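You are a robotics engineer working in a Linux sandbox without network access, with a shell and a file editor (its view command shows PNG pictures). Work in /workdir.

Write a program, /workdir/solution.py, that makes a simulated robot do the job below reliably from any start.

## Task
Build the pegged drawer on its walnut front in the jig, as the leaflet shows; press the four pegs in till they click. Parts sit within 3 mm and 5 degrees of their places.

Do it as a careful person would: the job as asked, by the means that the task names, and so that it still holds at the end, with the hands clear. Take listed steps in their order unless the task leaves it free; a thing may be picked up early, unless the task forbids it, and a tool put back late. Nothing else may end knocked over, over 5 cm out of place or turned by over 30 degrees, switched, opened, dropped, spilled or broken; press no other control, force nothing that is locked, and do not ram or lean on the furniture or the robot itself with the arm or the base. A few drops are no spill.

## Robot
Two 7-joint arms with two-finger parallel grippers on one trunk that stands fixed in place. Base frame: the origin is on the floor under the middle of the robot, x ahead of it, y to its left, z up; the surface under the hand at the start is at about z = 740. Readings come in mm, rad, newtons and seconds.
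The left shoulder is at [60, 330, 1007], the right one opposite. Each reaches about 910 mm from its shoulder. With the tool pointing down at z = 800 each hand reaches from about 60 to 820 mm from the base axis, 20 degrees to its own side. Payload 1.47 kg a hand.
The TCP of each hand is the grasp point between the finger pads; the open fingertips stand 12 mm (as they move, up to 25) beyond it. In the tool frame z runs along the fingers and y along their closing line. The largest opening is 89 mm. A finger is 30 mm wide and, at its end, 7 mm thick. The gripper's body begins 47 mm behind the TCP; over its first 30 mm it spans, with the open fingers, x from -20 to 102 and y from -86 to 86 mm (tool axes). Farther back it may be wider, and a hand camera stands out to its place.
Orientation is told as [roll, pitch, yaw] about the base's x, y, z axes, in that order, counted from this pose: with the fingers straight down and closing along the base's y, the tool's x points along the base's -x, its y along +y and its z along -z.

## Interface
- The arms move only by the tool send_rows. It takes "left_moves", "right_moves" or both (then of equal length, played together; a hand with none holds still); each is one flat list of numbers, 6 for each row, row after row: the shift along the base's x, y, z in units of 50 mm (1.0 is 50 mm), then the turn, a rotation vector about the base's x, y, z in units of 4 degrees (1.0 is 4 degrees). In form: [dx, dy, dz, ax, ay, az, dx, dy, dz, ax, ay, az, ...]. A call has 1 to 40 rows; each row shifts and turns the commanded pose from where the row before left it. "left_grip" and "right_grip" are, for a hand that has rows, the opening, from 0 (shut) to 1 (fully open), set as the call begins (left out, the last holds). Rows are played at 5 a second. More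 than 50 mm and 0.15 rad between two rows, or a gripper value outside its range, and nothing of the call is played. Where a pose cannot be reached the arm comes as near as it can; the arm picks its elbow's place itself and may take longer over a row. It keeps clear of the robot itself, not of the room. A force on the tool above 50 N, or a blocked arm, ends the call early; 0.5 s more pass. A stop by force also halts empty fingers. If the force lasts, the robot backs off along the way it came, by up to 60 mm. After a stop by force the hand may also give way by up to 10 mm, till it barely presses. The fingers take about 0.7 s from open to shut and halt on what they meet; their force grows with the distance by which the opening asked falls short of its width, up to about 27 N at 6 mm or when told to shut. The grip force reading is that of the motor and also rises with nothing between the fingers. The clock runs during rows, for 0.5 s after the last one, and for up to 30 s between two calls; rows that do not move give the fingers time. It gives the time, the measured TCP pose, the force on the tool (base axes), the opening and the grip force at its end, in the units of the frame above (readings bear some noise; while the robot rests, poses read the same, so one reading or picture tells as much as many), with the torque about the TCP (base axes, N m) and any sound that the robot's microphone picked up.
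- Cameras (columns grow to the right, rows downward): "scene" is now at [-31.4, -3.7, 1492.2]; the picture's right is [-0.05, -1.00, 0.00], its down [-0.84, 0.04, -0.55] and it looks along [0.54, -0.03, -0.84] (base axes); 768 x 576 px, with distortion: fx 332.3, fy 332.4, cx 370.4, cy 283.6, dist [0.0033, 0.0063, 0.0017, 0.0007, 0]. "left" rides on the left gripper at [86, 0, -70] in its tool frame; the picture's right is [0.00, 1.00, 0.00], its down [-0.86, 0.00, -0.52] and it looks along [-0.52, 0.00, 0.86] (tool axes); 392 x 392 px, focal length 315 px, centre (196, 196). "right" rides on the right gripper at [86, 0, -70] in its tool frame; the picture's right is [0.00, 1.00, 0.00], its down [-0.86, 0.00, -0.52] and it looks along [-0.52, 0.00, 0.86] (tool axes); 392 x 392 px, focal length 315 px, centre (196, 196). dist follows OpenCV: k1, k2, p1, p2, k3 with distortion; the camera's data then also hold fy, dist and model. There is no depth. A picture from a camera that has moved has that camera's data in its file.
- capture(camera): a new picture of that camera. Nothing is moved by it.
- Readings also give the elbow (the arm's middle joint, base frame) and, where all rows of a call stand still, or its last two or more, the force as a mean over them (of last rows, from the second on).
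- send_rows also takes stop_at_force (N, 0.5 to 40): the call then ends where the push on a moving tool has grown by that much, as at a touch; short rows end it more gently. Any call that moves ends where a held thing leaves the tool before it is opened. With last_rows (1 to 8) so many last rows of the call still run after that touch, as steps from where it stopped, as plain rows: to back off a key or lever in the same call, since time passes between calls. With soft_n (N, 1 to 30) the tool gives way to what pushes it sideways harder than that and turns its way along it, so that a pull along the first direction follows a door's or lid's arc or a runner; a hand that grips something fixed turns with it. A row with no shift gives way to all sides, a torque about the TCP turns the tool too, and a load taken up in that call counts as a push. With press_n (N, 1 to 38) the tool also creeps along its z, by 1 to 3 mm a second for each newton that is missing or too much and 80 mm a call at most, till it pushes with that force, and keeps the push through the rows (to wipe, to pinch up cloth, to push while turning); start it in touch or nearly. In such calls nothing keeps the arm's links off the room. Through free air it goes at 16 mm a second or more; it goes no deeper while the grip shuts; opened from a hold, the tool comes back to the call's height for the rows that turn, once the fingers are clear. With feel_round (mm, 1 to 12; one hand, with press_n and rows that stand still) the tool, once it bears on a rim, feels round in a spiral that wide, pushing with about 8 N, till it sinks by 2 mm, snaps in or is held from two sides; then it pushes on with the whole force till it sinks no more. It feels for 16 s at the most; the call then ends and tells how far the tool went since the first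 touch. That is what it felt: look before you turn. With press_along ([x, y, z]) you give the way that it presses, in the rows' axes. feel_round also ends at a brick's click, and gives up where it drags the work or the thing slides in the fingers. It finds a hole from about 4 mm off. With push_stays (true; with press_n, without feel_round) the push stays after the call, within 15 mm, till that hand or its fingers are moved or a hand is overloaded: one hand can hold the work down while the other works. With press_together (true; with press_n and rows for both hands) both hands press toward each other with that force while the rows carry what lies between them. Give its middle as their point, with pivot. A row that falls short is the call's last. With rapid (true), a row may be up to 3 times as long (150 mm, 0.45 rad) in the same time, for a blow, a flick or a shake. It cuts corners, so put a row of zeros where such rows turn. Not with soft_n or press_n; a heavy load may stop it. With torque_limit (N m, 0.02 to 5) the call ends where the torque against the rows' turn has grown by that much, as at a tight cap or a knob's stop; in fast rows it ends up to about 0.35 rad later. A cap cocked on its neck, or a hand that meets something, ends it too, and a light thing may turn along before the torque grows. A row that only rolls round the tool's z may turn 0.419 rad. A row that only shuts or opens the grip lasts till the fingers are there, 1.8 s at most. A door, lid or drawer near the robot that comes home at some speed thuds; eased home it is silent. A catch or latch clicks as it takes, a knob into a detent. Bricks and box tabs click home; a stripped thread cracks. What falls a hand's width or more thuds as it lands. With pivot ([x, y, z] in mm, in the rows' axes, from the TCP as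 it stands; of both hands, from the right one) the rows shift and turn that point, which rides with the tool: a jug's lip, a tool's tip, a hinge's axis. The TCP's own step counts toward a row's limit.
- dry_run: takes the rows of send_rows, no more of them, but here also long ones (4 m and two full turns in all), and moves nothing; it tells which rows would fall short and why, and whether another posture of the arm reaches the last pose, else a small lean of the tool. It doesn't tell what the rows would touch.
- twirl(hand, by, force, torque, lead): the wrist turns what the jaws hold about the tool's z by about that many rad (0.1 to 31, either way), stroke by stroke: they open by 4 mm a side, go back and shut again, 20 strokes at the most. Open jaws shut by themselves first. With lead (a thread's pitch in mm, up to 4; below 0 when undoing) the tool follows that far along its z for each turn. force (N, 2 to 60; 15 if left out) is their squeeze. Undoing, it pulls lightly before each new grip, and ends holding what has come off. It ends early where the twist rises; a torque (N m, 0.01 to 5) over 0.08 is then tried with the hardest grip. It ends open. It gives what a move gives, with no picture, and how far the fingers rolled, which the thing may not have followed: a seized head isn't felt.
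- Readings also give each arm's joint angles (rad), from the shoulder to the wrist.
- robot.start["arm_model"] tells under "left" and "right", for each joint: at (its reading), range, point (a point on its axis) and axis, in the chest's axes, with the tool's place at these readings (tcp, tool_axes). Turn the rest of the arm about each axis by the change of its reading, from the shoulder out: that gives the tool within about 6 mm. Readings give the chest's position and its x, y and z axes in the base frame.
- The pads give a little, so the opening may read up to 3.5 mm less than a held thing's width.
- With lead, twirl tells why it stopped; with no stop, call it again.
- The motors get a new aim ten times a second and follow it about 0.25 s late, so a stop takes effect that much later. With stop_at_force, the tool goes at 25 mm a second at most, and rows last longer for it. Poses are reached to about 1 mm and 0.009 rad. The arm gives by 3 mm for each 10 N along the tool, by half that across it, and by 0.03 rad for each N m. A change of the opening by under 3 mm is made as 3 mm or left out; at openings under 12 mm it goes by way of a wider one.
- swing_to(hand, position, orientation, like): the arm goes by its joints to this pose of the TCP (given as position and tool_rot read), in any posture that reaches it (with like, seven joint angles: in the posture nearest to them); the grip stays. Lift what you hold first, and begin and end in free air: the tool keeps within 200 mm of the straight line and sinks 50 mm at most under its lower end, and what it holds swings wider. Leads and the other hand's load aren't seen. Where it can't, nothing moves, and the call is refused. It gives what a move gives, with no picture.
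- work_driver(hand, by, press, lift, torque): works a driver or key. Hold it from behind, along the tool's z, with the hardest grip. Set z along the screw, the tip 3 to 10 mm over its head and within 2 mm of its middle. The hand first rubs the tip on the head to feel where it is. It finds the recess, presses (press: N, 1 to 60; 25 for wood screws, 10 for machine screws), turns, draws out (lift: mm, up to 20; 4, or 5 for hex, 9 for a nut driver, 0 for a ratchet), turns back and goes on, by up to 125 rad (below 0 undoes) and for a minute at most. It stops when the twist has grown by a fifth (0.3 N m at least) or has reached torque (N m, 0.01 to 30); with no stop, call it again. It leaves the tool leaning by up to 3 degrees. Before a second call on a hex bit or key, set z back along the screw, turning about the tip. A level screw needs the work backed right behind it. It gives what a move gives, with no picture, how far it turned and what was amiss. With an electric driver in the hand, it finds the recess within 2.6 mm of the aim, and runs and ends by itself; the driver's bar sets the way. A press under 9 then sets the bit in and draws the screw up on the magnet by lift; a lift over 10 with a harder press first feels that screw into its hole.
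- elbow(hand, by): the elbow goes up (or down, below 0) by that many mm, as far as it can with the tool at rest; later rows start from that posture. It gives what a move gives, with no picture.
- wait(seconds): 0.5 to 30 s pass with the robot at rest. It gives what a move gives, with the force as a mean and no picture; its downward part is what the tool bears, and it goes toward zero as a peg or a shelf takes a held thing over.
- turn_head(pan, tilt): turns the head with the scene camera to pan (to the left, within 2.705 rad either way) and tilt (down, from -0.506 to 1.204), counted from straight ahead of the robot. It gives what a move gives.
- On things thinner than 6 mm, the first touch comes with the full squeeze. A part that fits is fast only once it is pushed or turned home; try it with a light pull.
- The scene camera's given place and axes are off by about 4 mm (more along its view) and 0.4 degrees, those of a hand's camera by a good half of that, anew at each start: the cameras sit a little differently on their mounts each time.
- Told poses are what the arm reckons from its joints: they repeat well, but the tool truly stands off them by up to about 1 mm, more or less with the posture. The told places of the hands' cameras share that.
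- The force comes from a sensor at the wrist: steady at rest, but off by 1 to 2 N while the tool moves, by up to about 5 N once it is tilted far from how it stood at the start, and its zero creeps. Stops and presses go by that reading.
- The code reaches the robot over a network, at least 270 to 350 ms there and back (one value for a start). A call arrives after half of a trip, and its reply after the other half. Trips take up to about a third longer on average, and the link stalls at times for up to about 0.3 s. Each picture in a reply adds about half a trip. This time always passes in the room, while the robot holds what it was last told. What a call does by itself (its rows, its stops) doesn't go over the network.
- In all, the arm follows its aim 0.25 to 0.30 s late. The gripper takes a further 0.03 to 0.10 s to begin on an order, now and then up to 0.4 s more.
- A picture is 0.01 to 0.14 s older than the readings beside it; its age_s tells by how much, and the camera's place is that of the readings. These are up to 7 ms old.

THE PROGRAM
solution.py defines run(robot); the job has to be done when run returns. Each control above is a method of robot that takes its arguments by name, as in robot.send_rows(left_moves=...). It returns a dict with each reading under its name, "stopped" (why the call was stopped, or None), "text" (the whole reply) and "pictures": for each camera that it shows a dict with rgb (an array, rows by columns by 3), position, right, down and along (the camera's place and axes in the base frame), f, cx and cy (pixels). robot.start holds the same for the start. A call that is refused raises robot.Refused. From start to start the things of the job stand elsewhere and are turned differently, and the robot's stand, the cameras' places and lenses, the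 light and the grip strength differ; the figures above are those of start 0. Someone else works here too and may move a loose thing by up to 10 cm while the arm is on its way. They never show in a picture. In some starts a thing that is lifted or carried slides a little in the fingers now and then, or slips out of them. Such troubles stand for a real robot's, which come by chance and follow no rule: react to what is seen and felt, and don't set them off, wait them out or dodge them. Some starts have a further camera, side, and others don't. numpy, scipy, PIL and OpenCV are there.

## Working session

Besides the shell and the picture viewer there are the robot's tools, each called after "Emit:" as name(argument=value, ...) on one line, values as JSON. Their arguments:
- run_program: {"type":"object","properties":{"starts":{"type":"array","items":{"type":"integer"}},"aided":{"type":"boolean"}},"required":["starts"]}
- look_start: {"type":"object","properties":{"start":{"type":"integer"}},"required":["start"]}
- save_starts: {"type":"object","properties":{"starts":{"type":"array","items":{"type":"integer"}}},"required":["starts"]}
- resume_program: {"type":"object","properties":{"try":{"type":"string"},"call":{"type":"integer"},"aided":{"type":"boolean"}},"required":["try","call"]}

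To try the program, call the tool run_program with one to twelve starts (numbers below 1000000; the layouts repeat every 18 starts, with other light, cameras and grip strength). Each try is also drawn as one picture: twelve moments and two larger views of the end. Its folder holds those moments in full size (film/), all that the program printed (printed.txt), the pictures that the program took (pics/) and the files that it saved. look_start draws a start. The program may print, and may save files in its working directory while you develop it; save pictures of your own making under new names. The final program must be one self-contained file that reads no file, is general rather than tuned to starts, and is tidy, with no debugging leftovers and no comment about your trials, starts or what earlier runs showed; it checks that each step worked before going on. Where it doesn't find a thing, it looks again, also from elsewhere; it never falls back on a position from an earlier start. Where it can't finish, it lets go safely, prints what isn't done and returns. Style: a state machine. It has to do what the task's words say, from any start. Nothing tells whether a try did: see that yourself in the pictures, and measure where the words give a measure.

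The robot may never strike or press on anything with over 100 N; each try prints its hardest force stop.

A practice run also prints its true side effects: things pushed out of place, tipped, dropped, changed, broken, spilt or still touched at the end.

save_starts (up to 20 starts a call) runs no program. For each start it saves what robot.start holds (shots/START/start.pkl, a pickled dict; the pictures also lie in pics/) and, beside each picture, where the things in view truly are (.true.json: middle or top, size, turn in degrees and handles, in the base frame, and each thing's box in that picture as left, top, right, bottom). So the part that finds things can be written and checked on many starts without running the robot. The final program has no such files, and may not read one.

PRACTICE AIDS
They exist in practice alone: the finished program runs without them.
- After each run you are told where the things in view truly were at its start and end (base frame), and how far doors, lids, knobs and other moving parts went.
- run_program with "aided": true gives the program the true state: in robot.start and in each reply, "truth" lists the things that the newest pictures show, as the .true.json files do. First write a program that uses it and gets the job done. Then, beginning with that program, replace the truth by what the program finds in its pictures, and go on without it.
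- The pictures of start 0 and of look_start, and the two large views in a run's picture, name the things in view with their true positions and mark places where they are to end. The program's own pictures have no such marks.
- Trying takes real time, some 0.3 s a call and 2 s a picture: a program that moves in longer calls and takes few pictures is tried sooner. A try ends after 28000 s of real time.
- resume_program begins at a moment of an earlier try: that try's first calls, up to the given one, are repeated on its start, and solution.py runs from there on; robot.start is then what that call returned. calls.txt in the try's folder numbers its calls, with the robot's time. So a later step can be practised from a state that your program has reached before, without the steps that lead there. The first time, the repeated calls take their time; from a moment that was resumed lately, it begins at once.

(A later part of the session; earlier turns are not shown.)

```bash
cd /workdir; cat src/d_arm.py
```

```text
# ---------------------------------------------------------------- the arms

DOWN = np.diag([-1.0, 1.0, -1.0])
OPEN = 89.0
BEND, SIDEWAYS_GIVE = 0.18, 0.6     # about how far the fingertips go sideways for each newton along and across the tool


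class Dropped(Trouble):
    """The held part has left the fingers."""


def tool_at(point, yaw, tilt=(0, 0, 0)):
    """The tool pointing down with that yaw, then tilted by a rotation vector."""
    return Pose(point, turn(tilt) @ turn(yaw * Z) @ DOWN)


def tilt_and_yaw(pose):
    tilt = turn_between(-Z, pose.R[:, 2])
    return tilt, heading(turn(-tilt) @ -pose.R[:, 0])


def eased(length):
    """Shares of a move that starts and ends gently, with no step longer than 1 / length."""
    count = int(np.ceil(max(1.0, 1.57 * length if length > 1 else 1.0)))
    return (1 - np.cos(np.pi * np.arange(1, count + 1) / count)) / 2


@functools.lru_cache
def gripper_points(width):
    """Points on the gripper's surface in the tool frame, closest together on the fingers."""
    boxes = np.reshape(gripper_boxes(width, tapered=False), (-1, 3, 2))
    return np.vstack([lattice(*box.T, 8 if box[2, 0] > -30 else 20) for box in boxes])


def clearance(points, bodies, radius=0.0):
    """The least distance from the points, or from balls about them, to the bodies."""
    return min((body.distance(points) - radius).min() for body in bodies)


class Chain:
    """The kinematics of an arm."""

    def __init__(self, model, chest):
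        self.rest = np.array(model['at'])
        self.limits = np.array(model['range'])
        self.points = chest(model['point'])
        self.axes = unit(np.array(model['axis']) @ chest.R.T)
        self.tool = chest @ Pose(model['tcp'], Rotation.from_matrix(np.array(model['tool_axes']).T).as_matrix())
        self.shoulder = self.points[0]
        self.length = norm(self.points[3] - self.shoulder) + norm(self.points[5] - self.points[3])

    def forward(self, joints):
        """The tool's pose and the joints' points and axes."""
        turns = Rotation.from_rotvec(self.axes * (joints - self.rest)[:, None]).as_matrix()
        R, p = np.eye(3), np.zeros(3)
        points, axes = np.empty((7, 3)), np.empty((7, 3))
        for i in range(7):
            points[i], axes[i] = R @ self.points[i] + p, R @ self.axes[i]
            R = R @ turns[i]
            p = points[i] - R @ self.points[i]
        return Pose(p, R) @ self.tool, points, axes

    def spare(self, goal):
        """Roughly how much farther the arm could stretch at this pose."""
        along = goal.R[:, 2]
        way = goal.p - 247 * along - self.shoulder
        return self.length - np.hypot(way @ along, norm(np.cross(way, along)) - 76)

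    def solve(self, goal, joints=None):
        """Joint angles for the pose, near the given ones or else with the elbow up; None if out of reach."""
        if self.spare(goal) < 8:
            return None
        fresh = joints is None
        if fresh:
            azimuth = np.radians(heading(goal.p - 247 * goal.R[:, 2] - self.shoulder))
            joints = np.array([azimuth * self.axes[0, 2], 0, 0, 1.5, 0, 1.4, 0])
            here = self.forward(joints)[0]
            joints[6] = np.radians(wrap(tilt_and_yaw(goal)[1] - tilt_and_yaw(here)[1])) * self.axes[6] @ -self.tool.R[:, 2]
        ease = np.array([1, 1, 0.15, 1, 1, 1, 1])
        for _ in range(25):
            pose, points, axes = self.forward(joints)
            shift, rotation = pose.way_to(goal)
            miss = np.concatenate([shift, 200 * np.radians(rotation)])
            if norm(miss) < 1:
                break
            slope = np.vstack([np.cross(axes, pose.p - points).T, 200 * axes.T])
            change = ease * (slope.T @ np.linalg.solve(slope * ease @ slope.T + 100 * np.eye(6), miss))
            joints = joints + change / max(1, abs(change).max() / 0.5)
        else:
            return None
        if fresh:
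            joints[6] = np.radians(wrap(np.degrees(joints[6])))
        within = (joints > self.limits[:, 0] + 0.08) & (joints < self.limits[:, 1] - 0.08)
        return joints if within.all() and joints[5] > 0.15 else None

    def strain(self, pose):
        """A cost for a pose that bends the arm to near its limits."""
        joints = self.solve(pose)
        if joints is None:
            return np.inf
        return 25 / self.spare(pose) + 3 * (abs(joints) - (9, 9, 0.5, 2.5, 1.2, 2.4, 2.5)).clip(0).sum() + 3 * max(0, 0.5 - joints[5])

    def links(self, joints):
        """The centres and radii of balls that cover the arm from the elbow to the gripper."""
        pose, points, _ = self.forward(joints)
        centres = np.vstack([np.linspace(points[3], points[5], 8), pose(np.outer((-180, -225, -270), Z))])
        return centres, np.array([60] * 8 + [48] * 3)


class Arm:
    """One arm with its gripper, its camera and the part that it holds."""

    def __init__(self, cell, name):
        self.cell, self.name = cell, name
        start = cell.reading
        self.chain = Chain(start['arm_model'][name], Pose(start['chest position'], np.array(start['chest axes']).T))
        self.way = 1 if name == 'left' else -1
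        self.home = tool_at(self.chain.shoulder + (90, 380 * self.way, 100), -100 * self.way)
        self.aim = self.pose()
        self.mount = Pose()
        self.view = View(start['pictures'][name])
        self.camera = self.aim.inverse() @ self.view.pose
        self.load = self.grasp = self.load_width = None
        self.yielding = False

    def read(self, key):
        return self.cell.reading[f'{self.name}_{key}']

    def pose(self):
        return Pose(self.read('position'), Rotation.from_euler('xyz', self.read('tool_rot')).as_matrix() @ DOWN)

    def joints(self):
        return np.array(self.read('joint angles'))

    def other(self):
        return self.cell.arms[self.cell.arms[0] is self]

    def hull(self, pose=None, width=None):
        """The gripper as bodies, the camera's housing last."""
        pose = pose or self.pose()
        return [Body(self.name, Block(box), pose) for box in gripper_boxes(self.read('width') if width is None else width)]

    def bodies(self, pose=None, width=None):
        """The gripper and the arm as bodies, as they stand or as they would stand at a pose."""
        joints = self.joints() if pose is None else self.chain.solve(pose)
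        centres, radii = self.chain.links(joints)
        upper = np.linspace(self.chain.shoulder, centres[0], 5)
        balls = zip([*centres, *upper], [*radii, *[75] * 5])
        return self.hull(pose, width) + [Body(self.name, Block(np.tile((-0.85 * r, 0.85 * r), 3)), Pose(c)) for c, r in balls]

    def obstacles(self):
        """All that this arm must not touch: the things on the table and the other arm."""
        return [body for body in self.cell.bodies() if body is not self.load] + self.other().bodies()

    def room(self, pose, width, obstacles, joints=None):
        """The clearance of the gripper and arm at a pose; negative if it is out of reach."""
        joints = self.chain.solve(pose, joints)
        if joints is None:
            return -100.0
        centres, radii = self.chain.links(joints)
        return min(clearance(pose(gripper_points(width)), obstacles), clearance(centres, obstacles, radii) + 10)

    def rows(self, poses):
        """The rows that lead along the poses, rounded as the robot rounds them, and the pose at their end."""
        aim, rows = self.aim, []
        for pose in poses:
            shift, rotation = aim.way_to(pose)
            shift, rotation = np.round(shift, 1), np.degrees(np.round(np.radians(rotation), 3))
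            rows += [float(value) for value in (*shift / 50, *rotation / 4)]
            aim = aim.turned(rotation) + shift
        return {f'{self.name}_moves': rows}, aim

    def send(self, poses, width=None, **options):
        """Play the poses as rows; tells whether the call was stopped."""
        if width is not None:
            options[f'{self.name}_grip'] = float(np.clip(width / OPEN, 0, 1))
        for first in range(0, len(poses), 40):
            rows, end = self.rows(poses[first:first + 40])
            self.cell.reading = self.cell.robot.send_rows(**rows, **options)
            stopped = self.cell.reading['stopped']
            self.aim = self.pose() if stopped else end
            if stopped:
                break
        note('send', self, stopped)
        if self.load is not None:
            self.load.pose = self.pose() @ self.grasp
            if self.read('width') < self.load_width - 2.5 or 'left the tool' in (stopped or ''):
                part, self.load = self.load, None
                raise Dropped(f'the {part.name} slipped out of the fingers')
        return bool(stopped)

    def carrying(self, pose):
        """The tool pose that gives the load this pose."""
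        return pose @ self.grasp.inverse()

    def open(self, width):
        self.load = None
        self.send([self.aim] * 2, width)

    def shut(self):
        """Shut the fingers and tell the opening at which they halt."""
        self.send([self.aim] * 3, 0)
        self.load_width = self.read('width')
        return self.load_width

    def hold(self, part):
        self.load, self.grasp = part, self.pose().inverse() @ part.pose

    def straight(self, goal, step):
        shift, rotation = self.aim.way_to(goal)
        return [self.aim.blend(goal, share) for share in eased(max(norm(shift) / step, norm(rotation) / min(step / 2, 7)))]

    def arrive(self, goal):
        """Check that the tool has come to the goal, and make up for a small miss."""
        if not self.pose().near(goal, 2, 0.8):
            self.aim = self.pose()
            if not self.aim.near(goal, 15, 6) or self.send(self.straight(goal, 5)) or not self.pose().near(goal, 3, 1.5):
                self.aim = self.pose()
                raise Trouble(f'the {self.name} hand did not reach its place')

    def line(self, goal, step=15, width=None):
        """Go straight to the goal through free air."""
        if self.send(self.straight(goal, step), width):
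            raise Trouble(f'the {self.name} hand was stopped on its way')
        self.arrive(goal)

    def settle(self, goal):
        """Come down onto a near goal in free air. The arm ignores tiny steps, so the last ones are large."""
        self.send(self.straight(goal + 5 * Z, 5) + [goal + 5 * Z, goal + 2.5 * Z, goal])
        self.aim = self.aim.blend(self.pose(), 0.35)

    def steps(self, goal, step=2.5):
        """Poses at even steps to the goal."""
        shift, rotation = self.aim.way_to(goal)
        count = max(1, int(max(norm(shift) / step, norm(rotation))))
        return [self.aim.blend(goal, (k + 1) / count) for k in range(count)]

    def feel(self, goal, force, step=2.5):
        """Go straight to the goal at a crawl; tells whether something was touched on the way."""
        return self.send(self.steps(goal, step), stop_at_force=force)

    def feel_round(self, radius, force):
        """Press down and feel in a spiral for a hole."""
        self.send([self.aim] * 2, press_n=force, press_along=[0, 0, -1], feel_round=radius)
        note('felt', self.cell.reading['stopped'])
        self.aim = self.pose()

    def press(self, contact, forces, floor):
        """Press down with a point of the fingers, with each force in turn, till a snap is heard or it is below floor.

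        Tells whether it snapped. The arm bends outward under the load; each stage steers against that,
        so as not to drag the work along.
        """
        start, unloaded = self.pose()(contact), np.array(self.read('wrist_force'))
        guess = BEND * level(heading(start - self.chain.shoulder))
        bend, steered = guess, np.zeros(3)

        def stage(force):
            nonlocal bend, steered
            self.send([self.aim + share * (-bend * force - steered) for share in (0.3, 0.6, 0.85, 1, 1)],
                      press_n=float(force), press_along=[0, 0, -1])
            steered, load = -bend * force, self.read('wrist_force') - unloaded
            drift = (self.pose()(contact) - start - steered - SIDEWAYS_GIVE * load) * (1, 1, 0)
            bend = (drift * load[2] + guess * 25) / (load[2] ** 2 + 25)
            note('press', force, self.pose()(contact) - start, load, bend, self.pose()(contact)[2] - floor, self.cell.reading.get('heard'))
            return self.cell.reading.get('heard') is not None

        for force in forces:
            snapped = stage(force)
            if snapped or self.pose()(contact)[2] < floor:
                break
        for force in np.arange(force - 8, 2, -8):
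            stage(force)
        stage(2)
        return snapped

    def leg(self, a, b, winding, curved, step):
        """Poses from a to b; winding adds whole turns of yaw, and a curved leg goes round the shoulder."""
        (tilt_a, yaw_a), (tilt_b, yaw_b) = tilt_and_yaw(a), tilt_and_yaw(b)
        yaw = wrap(yaw_b - yaw_a) + 360 * winding
        out_a, out_b = a.p - self.chain.shoulder, b.p - self.chain.shoulder
        swing = wrap(heading(out_b) - heading(out_a)) if curved else 0.0
        out_b = turn(-swing * Z) @ out_b
        length = norm(out_b - out_a) + np.radians(abs(swing)) * max(norm(out_a), norm(out_b))
        return [tool_at(self.chain.shoulder + turn(share * swing * Z) @ (out_a + share * (out_b - out_a)),
                        yaw_a + share * yaw, tilt_a + share * (tilt_b - tilt_a))
                for share in eased(max(length / step, (abs(yaw) + norm(tilt_b - tilt_a)) / 8))]

    def raised(self, pose, height):
        """The pose lifted to that height and drawn toward the shoulder as far as the reach demands."""
        pose = pose + max(0.0, height - pose.p[2]) * Z
        for _ in range(30):
            if self.chain.spare(pose) < 15:
                pose = pose - 10 * level(heading(pose.p - self.chain.shoulder))
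        return pose

    def clear(self, postures, poses, surface, margins):
        """Whether the tool's surface points and the links keep the two margins that each body has."""
        centres, radii = (np.concatenate(part) for part in zip(*map(self.chain.links, postures)))
        trail = np.array([pose(surface) for pose in poses])
        trail = np.concatenate([trail, (trail[1:] + trail[:-1]) / 2])
        middles, size = trail.mean(1), norm(surface - surface.mean(0)).max()
        return all(clearance(centres, [body], radii) >= link_margin
                   and body.distance(trail[body.distance(middles) < size + margin]).min(initial=np.inf) >= margin
                   for body, (margin, link_margin) in margins.items())

    def passable(self, poses, surface, margins):
        """Whether the arm can follow the poses and touches nothing on the way."""
        postures = [self.joints()]
        for pose in poses:
            postures.append(self.chain.solve(pose, postures[-1]))
            if postures[-1] is None or abs(postures[-1] - postures[-2]).max() > 0.6:
                return False
        return self.clear(postures, poses, surface, margins)

    def surface(self, width=None):
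        """Points on the gripper and on what it holds, in the tool frame."""
        points = gripper_points(self.read('width') if width is None else width)
        if self.load is None:
            return points
        return np.vstack([points, self.grasp(self.load.shape.skin(12))])

    def detours(self, start, goal):
        """Lists of poses to pass between start and goal: none, then over the top, then at random."""
        top = max(start.p[2], goal.p[2])
        yield []
        for height in [top, top + 40] + [height for height in (980, 1040, 1100, 1170) if height > top + 60]:
            yield [self.raised(start, height), self.raised(goal, height)]
        chance = np.random.default_rng(0)
        for _ in range(60):
            via = start.blend(goal, chance.random()).turned(chance.normal(0, (12, 12, 40))) + chance.normal((0, 0, 60), 70)
            first, last = (chance.choice([pose @ Pose(-reach * Z), pose + reach * Z])
                           for pose, reach in zip((start, goal), chance.uniform(0, 120, 2)))
            yield [first, self.raised(via, TABLE + 100), last]

    def routes(self, start, goal, surface):
        """Paths from start to goal that keep clear of everything, the simplest first."""
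        centres, radii = self.chain.links(self.joints())
        margins = {body: (min(10, clearance(start(surface), [body]) - 1.5, max(clearance(goal(surface), [body]) - 1.5, -3)),
                          min(0, clearance(centres, [body], radii) - 10)) for body in self.obstacles()}
        if any(body.name == self.other().name and clearance(goal(surface), [body]) < 10 for body in margins):
            return
        step = 40 if self.load is None else 22
        for vias in self.detours(start, goal):
            marks = [start, *vias, goal]
            for curved, winding in itertools.product((False, True), (0, 1, -1)) if len(vias) < 3 else [(False, 0)]:
                main = len(vias) // 2
                poses = [pose for k, (a, b) in enumerate(zip(marks, marks[1:])) if k == main or not a.near(b, 0.1, 0.1)
                         for pose in self.leg(a, b, winding * (k == main), curved and k == main, step)]
                if self.passable([start] + poses, surface, margins):
                    yield poses

    def glide(self, goal, width=None):
        """Go to the goal by rows, along a clear path that the robot confirms to be in reach."""
        if not self.pose().near(self.aim, 2, 0.8):
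            self.aim = self.pose()
        for poses in itertools.islice(self.routes(self.aim, goal, self.surface(width)), 4):
            rows, _ = self.rows(poses[::-(len(poses) // 40 + 1)][::-1])
            if 'fall short' not in self.cell.robot.dry_run(**rows)['text']:
                if self.send(poses, width):
                    raise Trouble(f'the {self.name} hand was stopped on its way')
                return self.arrive(goal)
            note('dry run refused', self.name)
        if self.other().make_way():
            return self.glide(goal, width)
        note('stuck', self, goal)
        raise Trouble(f'the {self.name} hand has no clear way')

    def aloft(self, pose, joints):
        """A pose above the given one from which the arm can swing over everything on the table, and its posture."""
        (tilt, yaw), obstacles = tilt_and_yaw(pose), self.obstacles()
        for aside, twist in itertools.product((0, 70, 140), (0, 25, -25, 50, -50, 80, -80)):
            above = self.raised(tool_at(pose.p + aside * self.way * Y, yaw + twist, tilt * min(1, 30 / max(norm(tilt), 1))), 1070)
            posture = self.chain.solve(above, joints)
            if posture is not None and abs(posture[6]) < 2.75 and self.room(above, self.read('width'), obstacles, joints) > 16:
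                return above, posture
        return pose, joints

    def swing(self, goal, joints):
        """Go by the joints to a pose and posture, if the way is clear; tells whether it was."""
        postures = np.linspace(self.joints(), joints, 30)
        if not self.clear(postures, [self.chain.forward(q)[0] for q in postures], self.surface(), dict.fromkeys(self.obstacles(), (15, 0))):
            return False
        try:
            self.cell.reading = self.cell.robot.swing_to(
                hand=self.name, position=goal.p.tolist(), like=joints.tolist(),
                orientation=Rotation.from_matrix(goal.R @ DOWN).as_euler('xyz').tolist())
        except self.cell.robot.Refused:
            return False
        self.aim = self.pose()
        note('swing', self, self.cell.reading['stopped'])
        return True

    def travel(self, goal, width=None):
        """Go to the goal by a clear way. Rows let the elbow sag, so an empty hand swings over long distances."""
        joints = self.chain.solve(goal)
        if joints is None:
            raise Trouble(f'the place is out of the {self.name} hand\'s reach')
        far = (abs(joints - self.joints()) > (0.45, 9, 0.45, 9, 1.2, 9, 2.2)).any() and not self.pose().near(goal, 100, 45)
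        if far and self.load is None:
            if self.pose().p[2] < 1060:
                self.glide(self.aloft(self.pose(), self.joints())[0])
            if not self.swing(*self.aloft(goal, joints)) and self.other().make_way():
                self.swing(*self.aloft(goal, joints))
        if width is not None or not self.pose().near(goal, 2, 1):
            self.glide(goal, width)
        sag = self.chain.forward(joints)[1][3, 2] - self.chain.forward(self.joints())[1][3, 2]
        if sag > 6 and abs(self.joints()[2] - joints[2]) > 0.45:
            self.cell.reading = self.cell.robot.elbow(hand=self.name, by=float(sag))
            note('swing', self, 'elbow %.0f' % sag)
            self.arrive(goal)

    def park(self):
        self.yielding = True
        try:
            self.travel(self.home)
        finally:
            self.yielding = False

    def make_way(self):
        """Park an idle hand for the sake of the other one; tells whether it moved."""
        if self.load or self.yielding or self.pose().near(self.home, 5, 5):
            return False
        note('makes way', self.name)
        self.park()
        return True

    def sight(self, pose, marks, screens):
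        """The share of the marks that the camera sees from a tool pose, with the fingers open."""
        camera = pose @ self.camera
        local = camera.local(marks)
        framed = abs(local[:, :2]).max(1) < 0.56 * local[:, 2]
        return np.sum(in_sight(marks[framed], camera.p, screens + self.hull(pose, OPEN)[:-2])) / len(marks)

    def viewpoint(self, target, distance, cost, avoid=(), marks=None):
        """The tool pose of least cost(pose, direction to the camera) from which the camera sees the marks about a target.

        It keeps clear of the bodies in avoid too.
        """
        obstacles = self.obstacles() + list(avoid)
        marks = np.array([target] if marks is None else marks)
        screens = [body for body in obstacles if body.distance(target) > -1 and body.name != 'path']
        tilts = [np.zeros(3)] + [size * level(way) for size in (15, 30, 45, 60) for way in range(0, 360, 30)]
        options = []
        for tilt, yaw, farther in itertools.product(tilts, range(0, 360, 20), (1, 1.2, 1.5)):
            pose = tool_at((0, 0, 0), yaw, tilt)
            pose = pose + (target - (pose @ self.camera)(np.array((0, -0.1, 1)) * distance * farther))
            if self.chain.spare(pose) > 12:
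                options.append((cost(pose, unit(pose(self.camera.p) - target)) + norm(tilt) / 45 + 4 * (farther - 1), pose))
        best, least = None, np.inf
        for price, pose in sorted(options, key=lambda option: option[0])[:800]:
            if price < least:
                price += self.chain.strain(pose)
            if price < least:
                share = self.sight(pose, marks, screens)
                price += 4 * (1 - share)
                if share >= 0.4 and price < least and self.room(pose, OPEN, obstacles) > 20:
                    best, least = pose, price
        if best is None:
            raise Trouble(f'the {self.name} hand cannot get a view')
        return best

    def look(self):
        picture = self.cell.robot.capture(camera=self.name)['pictures'][self.name]
        note('picture', self.name, picture, self.cell)
        last, self.view = self.view, View(picture, self.mount, self.hull()[:-1] + self.other().bodies())
        if last and last.told.near(self.view.told, 70, 8):
            self.view.place(self.view.told, last.slack)
        return self.view
```

```bash
cd /workdir; cat src/e_cell.py; cat src/g_run.py
```

```text
# ---------------------------------------------------------------- what is on the table

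# How far a body may be off along and about its axes, by how it is supported.
FIXED = np.array([0.01, 0.01, 0.01, 0.001, 0.001, 0.001])
LYING = np.array([3, 3, 0.7, 0.2, 0.2, 2])
STANDING = np.array([1, 1, 0.5, 1, 0.6, 0.7])
HELD = np.array([3, 1, 3, 0.4, 2.5, 0.4])


def from_direction(wanted):
    """A viewpoint cost that prefers the camera in that direction from its target."""
    return lambda pose, direction: angle_between(direction, wanted) / 15


def raised_direction(azimuth, elevation):
    return turn(azimuth * Z) @ turn(-elevation * Y) @ X


class Cell:
    """The robot and what is known of the things before it. A body whose pose is None has not been found."""

    def __init__(self, robot):
        self.robot, self.reading = robot, robot.start
        self.arms = [Arm(self, 'left'), Arm(self, 'right')]
        self.head_mount = self.extent = None
        self.table = Body('table', Block((-500, 1500, -1200, 1200, TABLE - 100, TABLE)), Pose())
        self.columns = [Body('arm base', Block((-85, 85, -85, 85, -270, 0)), Pose(arm.chain.shoulder)) for arm in self.arms]
        self.front = Body('front', FRONT)
        self.sides = {way: Body(f'{name} side', SIDES[way]) for way, name in ((1, 'left'), (-1, 'right'))}
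        self.back, self.bottom = Body('back', BACK), Body('bottom', BOTTOM)
        self.pegs = [Body('peg', PEG) for _ in range(4)]
        self.side_stand, self.bottom_stand = Body('side stand', SIDE_STAND), Body('bottom stand', BOTTOM_STAND)
        self.rack, self.leaflet = Body('rack', RACK), Body('leaflet', LEAFLET)

    def parts(self):
        return [*self.sides.values(), self.back, self.bottom, *self.pegs]

    def jig(self):
        return [Body('jig', shape, self.front.pose @ Pose(-30 * Z)) for shape in (JIG, *JIG_BARS)]

    def bodies(self):
        bodies = [self.table, *self.columns, self.front, self.side_stand, self.bottom_stand, self.rack, self.leaflet, *self.parts()]
        if self.front.pose:
            bodies += self.jig()
        if self.extent is not None:
            bodies.append(Body('rail', RAIL, Pose((self.extent[1, 0], self.extent[:, 1].mean(), TABLE))))
        if self.leaflet.pose:
            bodies.append(Body('prop', LEAFLET_PROP, self.leaflet.pose @ LEAFLET_LEAN.inverse()))
        return [body for body in bodies if body.pose]

    def things(self, but=()):
        """The bodies that stand on the table."""
        return [body for body in self.bodies() if body is not self.table and body not in but]

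    def nearest_arms(self, point):
        return sorted(self.arms, key=lambda arm: norm(point - arm.chain.shoulder))

    def head_view(self, pan=0.0, tilt=0.98):
        """A picture of the head camera, with both arms out of its way."""
        for arm in self.arms:
            arm.park()
        if norm(np.subtract(self.reading['head pan, tilt'], (pan, tilt))) > 0.02:
            self.reading = self.robot.turn_head(pan=pan, tilt=tilt)
        picture = self.robot.capture(camera='scene')['pictures']['scene']
        note('picture', 'scene', picture, self)
        return View(picture, self.head_mount, [body for arm in self.arms for body in arm.bodies()])

    def hand_view(self, target, distance, direction, arm=None, marks=None):
        """A picture of the target from about that direction, by the given or else the nearer hand."""
        for arm in [arm] if arm else self.nearest_arms(target):
            if norm((arm.other().pose().p - target)[:2]) < 350:
                arm.other().park()
            try:
                pose = arm.viewpoint(target, distance, from_direction(direction), marks=marks)
            except Trouble:
                continue
            arm.travel(pose, OPEN)
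            return arm.look()
        raise Trouble('neither hand can get a view')

    def refit(self, views, body, slack, yaw_slack=4.0, play=LYING, riders=()):
        """Fit a body that has at most shifted and turned on its support; tells how well the pictures agree."""
        others = self.things()
        step = max(norm(view.pose.p - body.middle()) for view in views) / 250
        yaw_step = np.degrees(step / body.size() * 2.5)
        centre = body.middle()
        search(views, [body, *riders], others, Pose(centre), {0: (slack, step), 1: (slack, step), 5: (yaw_slack, yaw_step)})
        foot = np.append(body.middle()[:2], body.corners()[:, 2].min())
        adjust(views, {body: (Pose(foot, self.front.pose.R), play)}, others, (3, 2, 1.5, 1.5))
        share, count = agreement(views, body, others)
        note('fitted', self, views)
        note('refit', body.name, body.pose, share, count)
        return share if count >= 15 else 0.0

    def coloured(self, views, part):
        """Whether the pictures show the part's colour where it is thought to be."""
        points, matches = part.skin(), []
        for view in views:
            seen = points[view.shows(points, [part, *self.things([part])])]
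            seen += 2.5 * unit(part.middle() - seen)
            matches.extend(sample(colour_maps(view)['walnut' if part.shape is PEG else 'maple'], view.project(seen)))
        note('coloured', part.name, np.mean(matches or [0]), len(matches))
        return np.mean(matches or [0]) > 0.45

    def refit_lying(self, views, part, slack):
        return self.refit(views, part, slack, 140 * slack / part.size(), LYING * (1, 1, 1, 1, 1, 250 / part.size()))

    def view_stand(self, stand):
        """A close picture of a fixture, which is fitted again with the parts that stand in it."""
        height, distance, elevation = {self.side_stand: (112, 270, 55), self.bottom_stand: (115, 320, 45), self.rack: (30, 200, 60)}[stand]
        view = self.hand_view(stand.pose(height * Z), distance, raised_direction(180, elevation))
        before = stand.pose
        riders = [(part, before.inverse() @ part.pose) for part in self.parts()
                  if part.pose and part.upright() and stand.distance(part.pose((0, 0, part.shape.low[2] + 5))) < 0]
        if self.refit([view], stand, 18, play=LYING * (1, 1, 0.1, 0.1, 0.1, 1), riders=[part for part, _ in riders]) < 0.45:
            stand.pose = before
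        for part, place in riders:
            part.pose = stand.pose @ place
        return view

    def views_of_table(self, near):
        """A picture of the head camera, then close ones of the whole table, first where the head does not see it."""
        view = self.head_view()
        yield view
        unseen = grid(self.extent[0] + 20, self.extent[1] - 20, 25)
        unseen = unseen[np.all([body.distance(unseen) > 3 for body in self.things()], axis=0)]
        worth = np.where(view.shows(unseen + 5 * Z, self.things()), 0.1, 1) / (150 + norm(unseen - near)) ** 2
        neighbours = norm(unseen[:, None] - unseen) < 150
        for _ in range(16):
            if not worth.any():
                return
            patch = neighbours[(neighbours @ worth).argmax()] & (worth > 0)
            middle = np.average(unseen[patch], 0, worth[patch])
            try:
                view = self.hand_view(middle, 380, Z, marks=unseen[patch] + 5 * Z)
            except Trouble:
                worth[patch] = 0
                continue
            worth[view.shows(unseen + 5 * Z, self.things()) | (norm(unseen - middle) < 40)] = 0
            yield view

    def spot_part(self, view, part, low, high, ruled_out=()):
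        """The frame on the table in which the view shows the part lying, or None."""
        yaws, step, colour = np.arange(0, 180, 4), 5, 'maple'
        if part.shape is PEG:
            yaws, step, colour = np.arange(0, 360, 15), 2.5, 'peg' if view.pose.p[2] > TABLE + 600 else 'walnut'
        spots = grid(np.maximum(low[:2], self.extent[0]), np.minimum(high[:2], self.extent[1]), step)
        frame, score = spot(view, [(part.shape, LIES[part.shape][0], colour)], yaws, spots,
                            [*self.things([part]), *ruled_out], min(9, part.size() / 8))
        note('spot', part.name, frame, score)
        return frame if score > (0.68 if colour == 'peg' else 0.57) else None

    def examine(self, part, frame):
        """Measure from close by how a part lies that was seen about there; tells whether it is there."""
        for _ in range(3):
            part.pose = frame @ LIES[part.shape][0]
            try:
                view = self.hand_view(frame.p, 170 + 0.6 * part.size(), Z, marks=(part.corners() + part.middle()) / 2 + 9 * Z)
            except Trouble:
                break
            before, frame = frame, self.spot_part(view, part, frame.p - 130, frame.p + 130)
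            if not frame:
                break
            if norm(frame.p - before.p) < 35:
                fits = []
                for lie in LIES[part.shape]:
                    part.pose = frame @ lie
                    self.refit_lying([view], part, 7)
                    search([view], [part], self.things(), part.pose, {int(np.argmax(part.shape.high - part.shape.low)): (part.size() / 7, 1)})
                    share = self.refit_lying([view], part, 2)
                    fits.append((support([view], part, self.things()), share, part.pose))
                note('lies', [round(fit[0]) for fit in fits])
                _, share, part.pose = max(fits, key=lambda fit: fit[0])
                if share > 0.55:
                    return True
        part.pose = None
        return False

    def locate(self, part):
        """Find a part that lies loose on the table."""
        last, part.pose = part.pose, None
        if last and self.examine(part, placed(np.append(last.p[:2], TABLE))):
            return
        ruled_out = []
        for view in self.views_of_table((last or self.front.pose).p):
            for _ in range(3):
                frame = self.spot_part(view, part, *self.extent, ruled_out)
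                if not frame:
                    break
                if self.examine(part, frame):
                    return
                ruled_out.append(Body(part.name, part.shape, frame @ LIES[part.shape][0]))
        raise Trouble(f'cannot find the {part.name}')

    def survey(self):
        """Find the jig, the stands with their parts, the rack and the leaflet with the head camera."""
        found = {}
        for pan, tilt in ((0, 0.98), (0.4, 1.05), (-0.4, 1.05)):
            view = self.head_view(pan, tilt)
            self.extent = table_extent(view) if self.extent is None else self.extent
            for name in LOOKS:
                if name not in found:
                    known = [Body(other, shape, pose @ place) for other, pose in found.items() for shape, place, _ in LOOKS[other]]
                    yaws, step = (span(30, 6), 12) if name == 'leaflet' else (span(15, 5), 5)
                    pose, score = spot(view, LOOKS[name], yaws, grid(*self.extent, step), known)
                    note('spot', name, pose, score)
                    if score > 0.6:
                        found[name] = pose
            if len(found) == 5:
                break
        missing = {'jig', 'bottom stand', 'side stand', 'rack'} - set(found)
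        if missing:
            raise Trouble(f'cannot find the {" or the ".join(sorted(missing))}')
        self.front.pose = found['jig'] @ Pose(30 * Z)
        self.side_stand.pose, self.bottom_stand.pose, self.rack.pose = found['side stand'], found['bottom stand'], found['rack']
        self.bottom.pose = self.bottom_stand.pose @ BOTTOM_SLOT
        for way, side in self.sides.items():
            side.pose = self.side_stand.pose @ SIDE_SLOTS[way]
        if 'leaflet' in found:
            self.leaflet.pose = found['leaflet'] @ LEAFLET_LEAN
            self.refit([view], self.leaflet, 70, 10)

    def calibrate(self):
        """Measure the front with each hand from several sides; that also shows how the hands' cameras sit."""
        rough, poses, pictures = self.front.pose, [], []
        for arm in self.arms:
            views, azimuth = [], heading(rough.p - arm.chain.shoulder)
            for yaw, slant in zip(azimuth + arm.way * np.array([50, 140, 220, 300]), (30, 5, 40, 5)):
                def cost(pose, direction):
                    return abs(wrap(tilt_and_yaw(pose)[1] - yaw)) / 20 + abs(angle_between(direction, Z) - slant) / 10
                arm.travel(arm.viewpoint(self.front.pose.p, 250, cost), OPEN)
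                views.append(arm.look())
            arm.mount = arm.mount @ calibrate(views, self.front, self.things([self.front]))
            share, _ = agreement(views, self.front, self.things())
            note('calibrated', arm.name, self.front.pose, arm.mount, share)
            if share < 0.65:
                arm.mount, self.front.pose = Pose(), rough
                raise Trouble(f'the {arm.name} camera does not show the front clearly')
            poses.append(self.front.pose)
            pictures.append(views)
            arm.park()
        middle = poses[0].blend(poses[1], 0.5)
        self.front.pose = placed(middle.p, heading(middle.R[:, 0]))
        for arm, views in zip(self.arms, pictures):
            arm.mount = arm.mount @ adjust(views, {self.front: (self.front.pose, FIXED)}, self.things(), mount_play=MOUNT_PLAY)

    def align_head(self):
        """Find from the measured jig how the head camera sits, and correct what was found with it."""
        self.head_mount = None
        view = self.head_view()
        told, seen = view.pose, [Body('front', FRONT, self.front.pose), *self.jig()]
        search([view], seen, [], self.front.pose, {0: (26, 1.3), 1: (26, 1.3)})
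        error = self.front.pose.p - seen[0].pose.p
        view.place(told + error)
        adjust([view], {body: (body.pose, FIXED) for body in [self.front, *self.jig()]}, (), (2, 1.5, 1.5), MOUNT_PLAY)
        self.head_mount = told.inverse() @ view.pose
        note('head', self.head_mount)
        self.extent = table_extent(view)
        for body in (self.side_stand, self.bottom_stand, self.rack, self.leaflet, *self.parts()):
            body.pose = body.pose and body.pose + error

    def measure(self, arm, partners, watcher, focus, slipped):
        """Fit the held part and the parts that it is to join, in the pictures of its hand and of the watching one."""
        part, tool, others = arm.load, arm.pose(), self.things()
        views = [arm.look()] + ([watcher.look()] if watcher else [])
        for body in partners:
            body.pose = body.rest or body.pose
        freedom = {body: (body.pose, FIXED if body is self.front else STANDING * 0.6) for body in partners}
        grip = tool @ Pose(15 * Z)
        if slipped:
            adjust(views, freedom, others, (4, 3, 2))
            upright = Pose(grip.p, np.array([unit(np.cross(tool.R[:, 1], Z)), tool.R[:, 1], Z]).T)
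            upright.R[:, 2] = np.cross(upright.R[:, 0], upright.R[:, 1])
            size = part.size()
            search(views, [part], others, upright, {0: (max(5, size / 16), 1), 2: (min(24, size / 4), 1), 4: (600 / size + 3, 90 / size)},
                   np.array([0.006, 0, 0.002, 0, 0.003, 0]))
        adjust(views, {part: (grip, HELD), **freedom}, others, (3, 2, 1.5, 1.5), focus=focus)
        share, count = agreement(views, part, others)
        note('fitted', self, views)
        note('measure', part.name, part.pose, share, count, 'in hand moved', (tool @ arm.grasp).inverse() @ part.pose, *colouring(views, part, others))
        arm.hold(part)
        return share


# ---------------------------------------------------------------- the state machine

class State(enum.Enum):
    SURVEY = enum.auto()    # find the fixtures and calibrate the cameras
    CHOOSE = enum.auto()    # pick the leaflet's next step
    FIND = enum.auto()      # measure where its part is
    SHIFT = enum.auto()     # lay a part that lies awkwardly down elsewhere
    TAKE = enum.auto()
    SEAT = enum.auto()
    PRESS = enum.auto()
    CHECK = enum.auto()
    RECOVER = enum.auto()   # get clear after a trouble and decide where to go on
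    FINISH = enum.auto()    # let go, park the arms and report
    END = enum.auto()


class Job:
    """Each state is a method that does its step and names the next state."""

    PATIENCE = 3    # troubles with one step before giving up

    def __init__(self, robot):
        self.cell = cell = Cell(robot)
        holes = itertools.product(PEG_ROWS, (-1, 1))
        self.fittings = [SideFitting(cell, -1), SideFitting(cell, 1), BackFitting(cell),
                         *(PegFitting(cell, peg, way, row) for peg, (row, way) in zip(cell.pegs, holes)), BottomFitting(cell)]
        self.fitting = self.fittings[0]
        self.failed = None

    def run(self):
        state = State.SURVEY
        while state is not State.END:
            try:
                state = getattr(self, state.name.lower())()
            except (Trouble, self.cell.robot.Refused) as trouble:
                print(f'{state.name.lower()}: {trouble}')
                note('TROUBLE', trouble)
                self.fitting.troubles += 1
                self.failed = self.failed if state is State.RECOVER else state
                state = State.RECOVER if self.fitting.troubles <= self.PATIENCE else State.FINISH

    def survey(self):
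        self.cell.survey()
        self.cell.calibrate()
        self.cell.align_head()
        self.cell.view_stand(self.cell.bottom_stand)
        return State.CHOOSE

    def choose(self):
        for self.fitting in self.fittings:
            if not self.fitting.done:
                return State.FIND
        return State.FINISH

    def find(self):
        self.fitting.find()
        return State.TAKE if self.fitting.plan() else State.SHIFT

    def shift(self):
        target = self.fitting.plan_shift()
        self.fitting.take()
        self.fitting.put_down(target)
        return State.FIND

    def take(self):
        self.fitting.watcher = None
        self.fitting.watch()
        self.fitting.take()
        return State.SEAT

    def seat(self):
        self.fitting.seat()
        return State.PRESS

    def press(self):
        self.fitting.press()
        return State.CHECK

    def check(self):
        fitting = self.fitting
        if not fitting.sits(fitting.views()):
            raise Trouble(f'the {fitting.part.name} does not sit right')
        fitting.done, fitting.part.rest = True, fitting.part.pose
        return State.CHOOSE

    def recover(self):
        if self.failed is State.SURVEY:
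            return State.SURVEY
        arm = self.fitting.arm
        if arm and arm.load:
            arm.feel(arm.aim + 15 * Z, 10, 4)
            return State.SEAT
        return State.PRESS if self.failed is State.PRESS else State.CHOOSE

    def finish(self):
        for arm in self.cell.arms:
            try:
                if arm.load:
                    self.fitting.put_down(self.fitting.origin)
                arm.park()
            except (Trouble, self.cell.robot.Refused) as trouble:
                print(f'finish: {trouble}')
        missing = [fitting.part.name for fitting in self.fittings if not fitting.done]
        print(f'Not done: {", ".join(missing)}.' if missing else 'The drawer is built.')
        return State.END


def run(robot):
    Job(robot).run()
```

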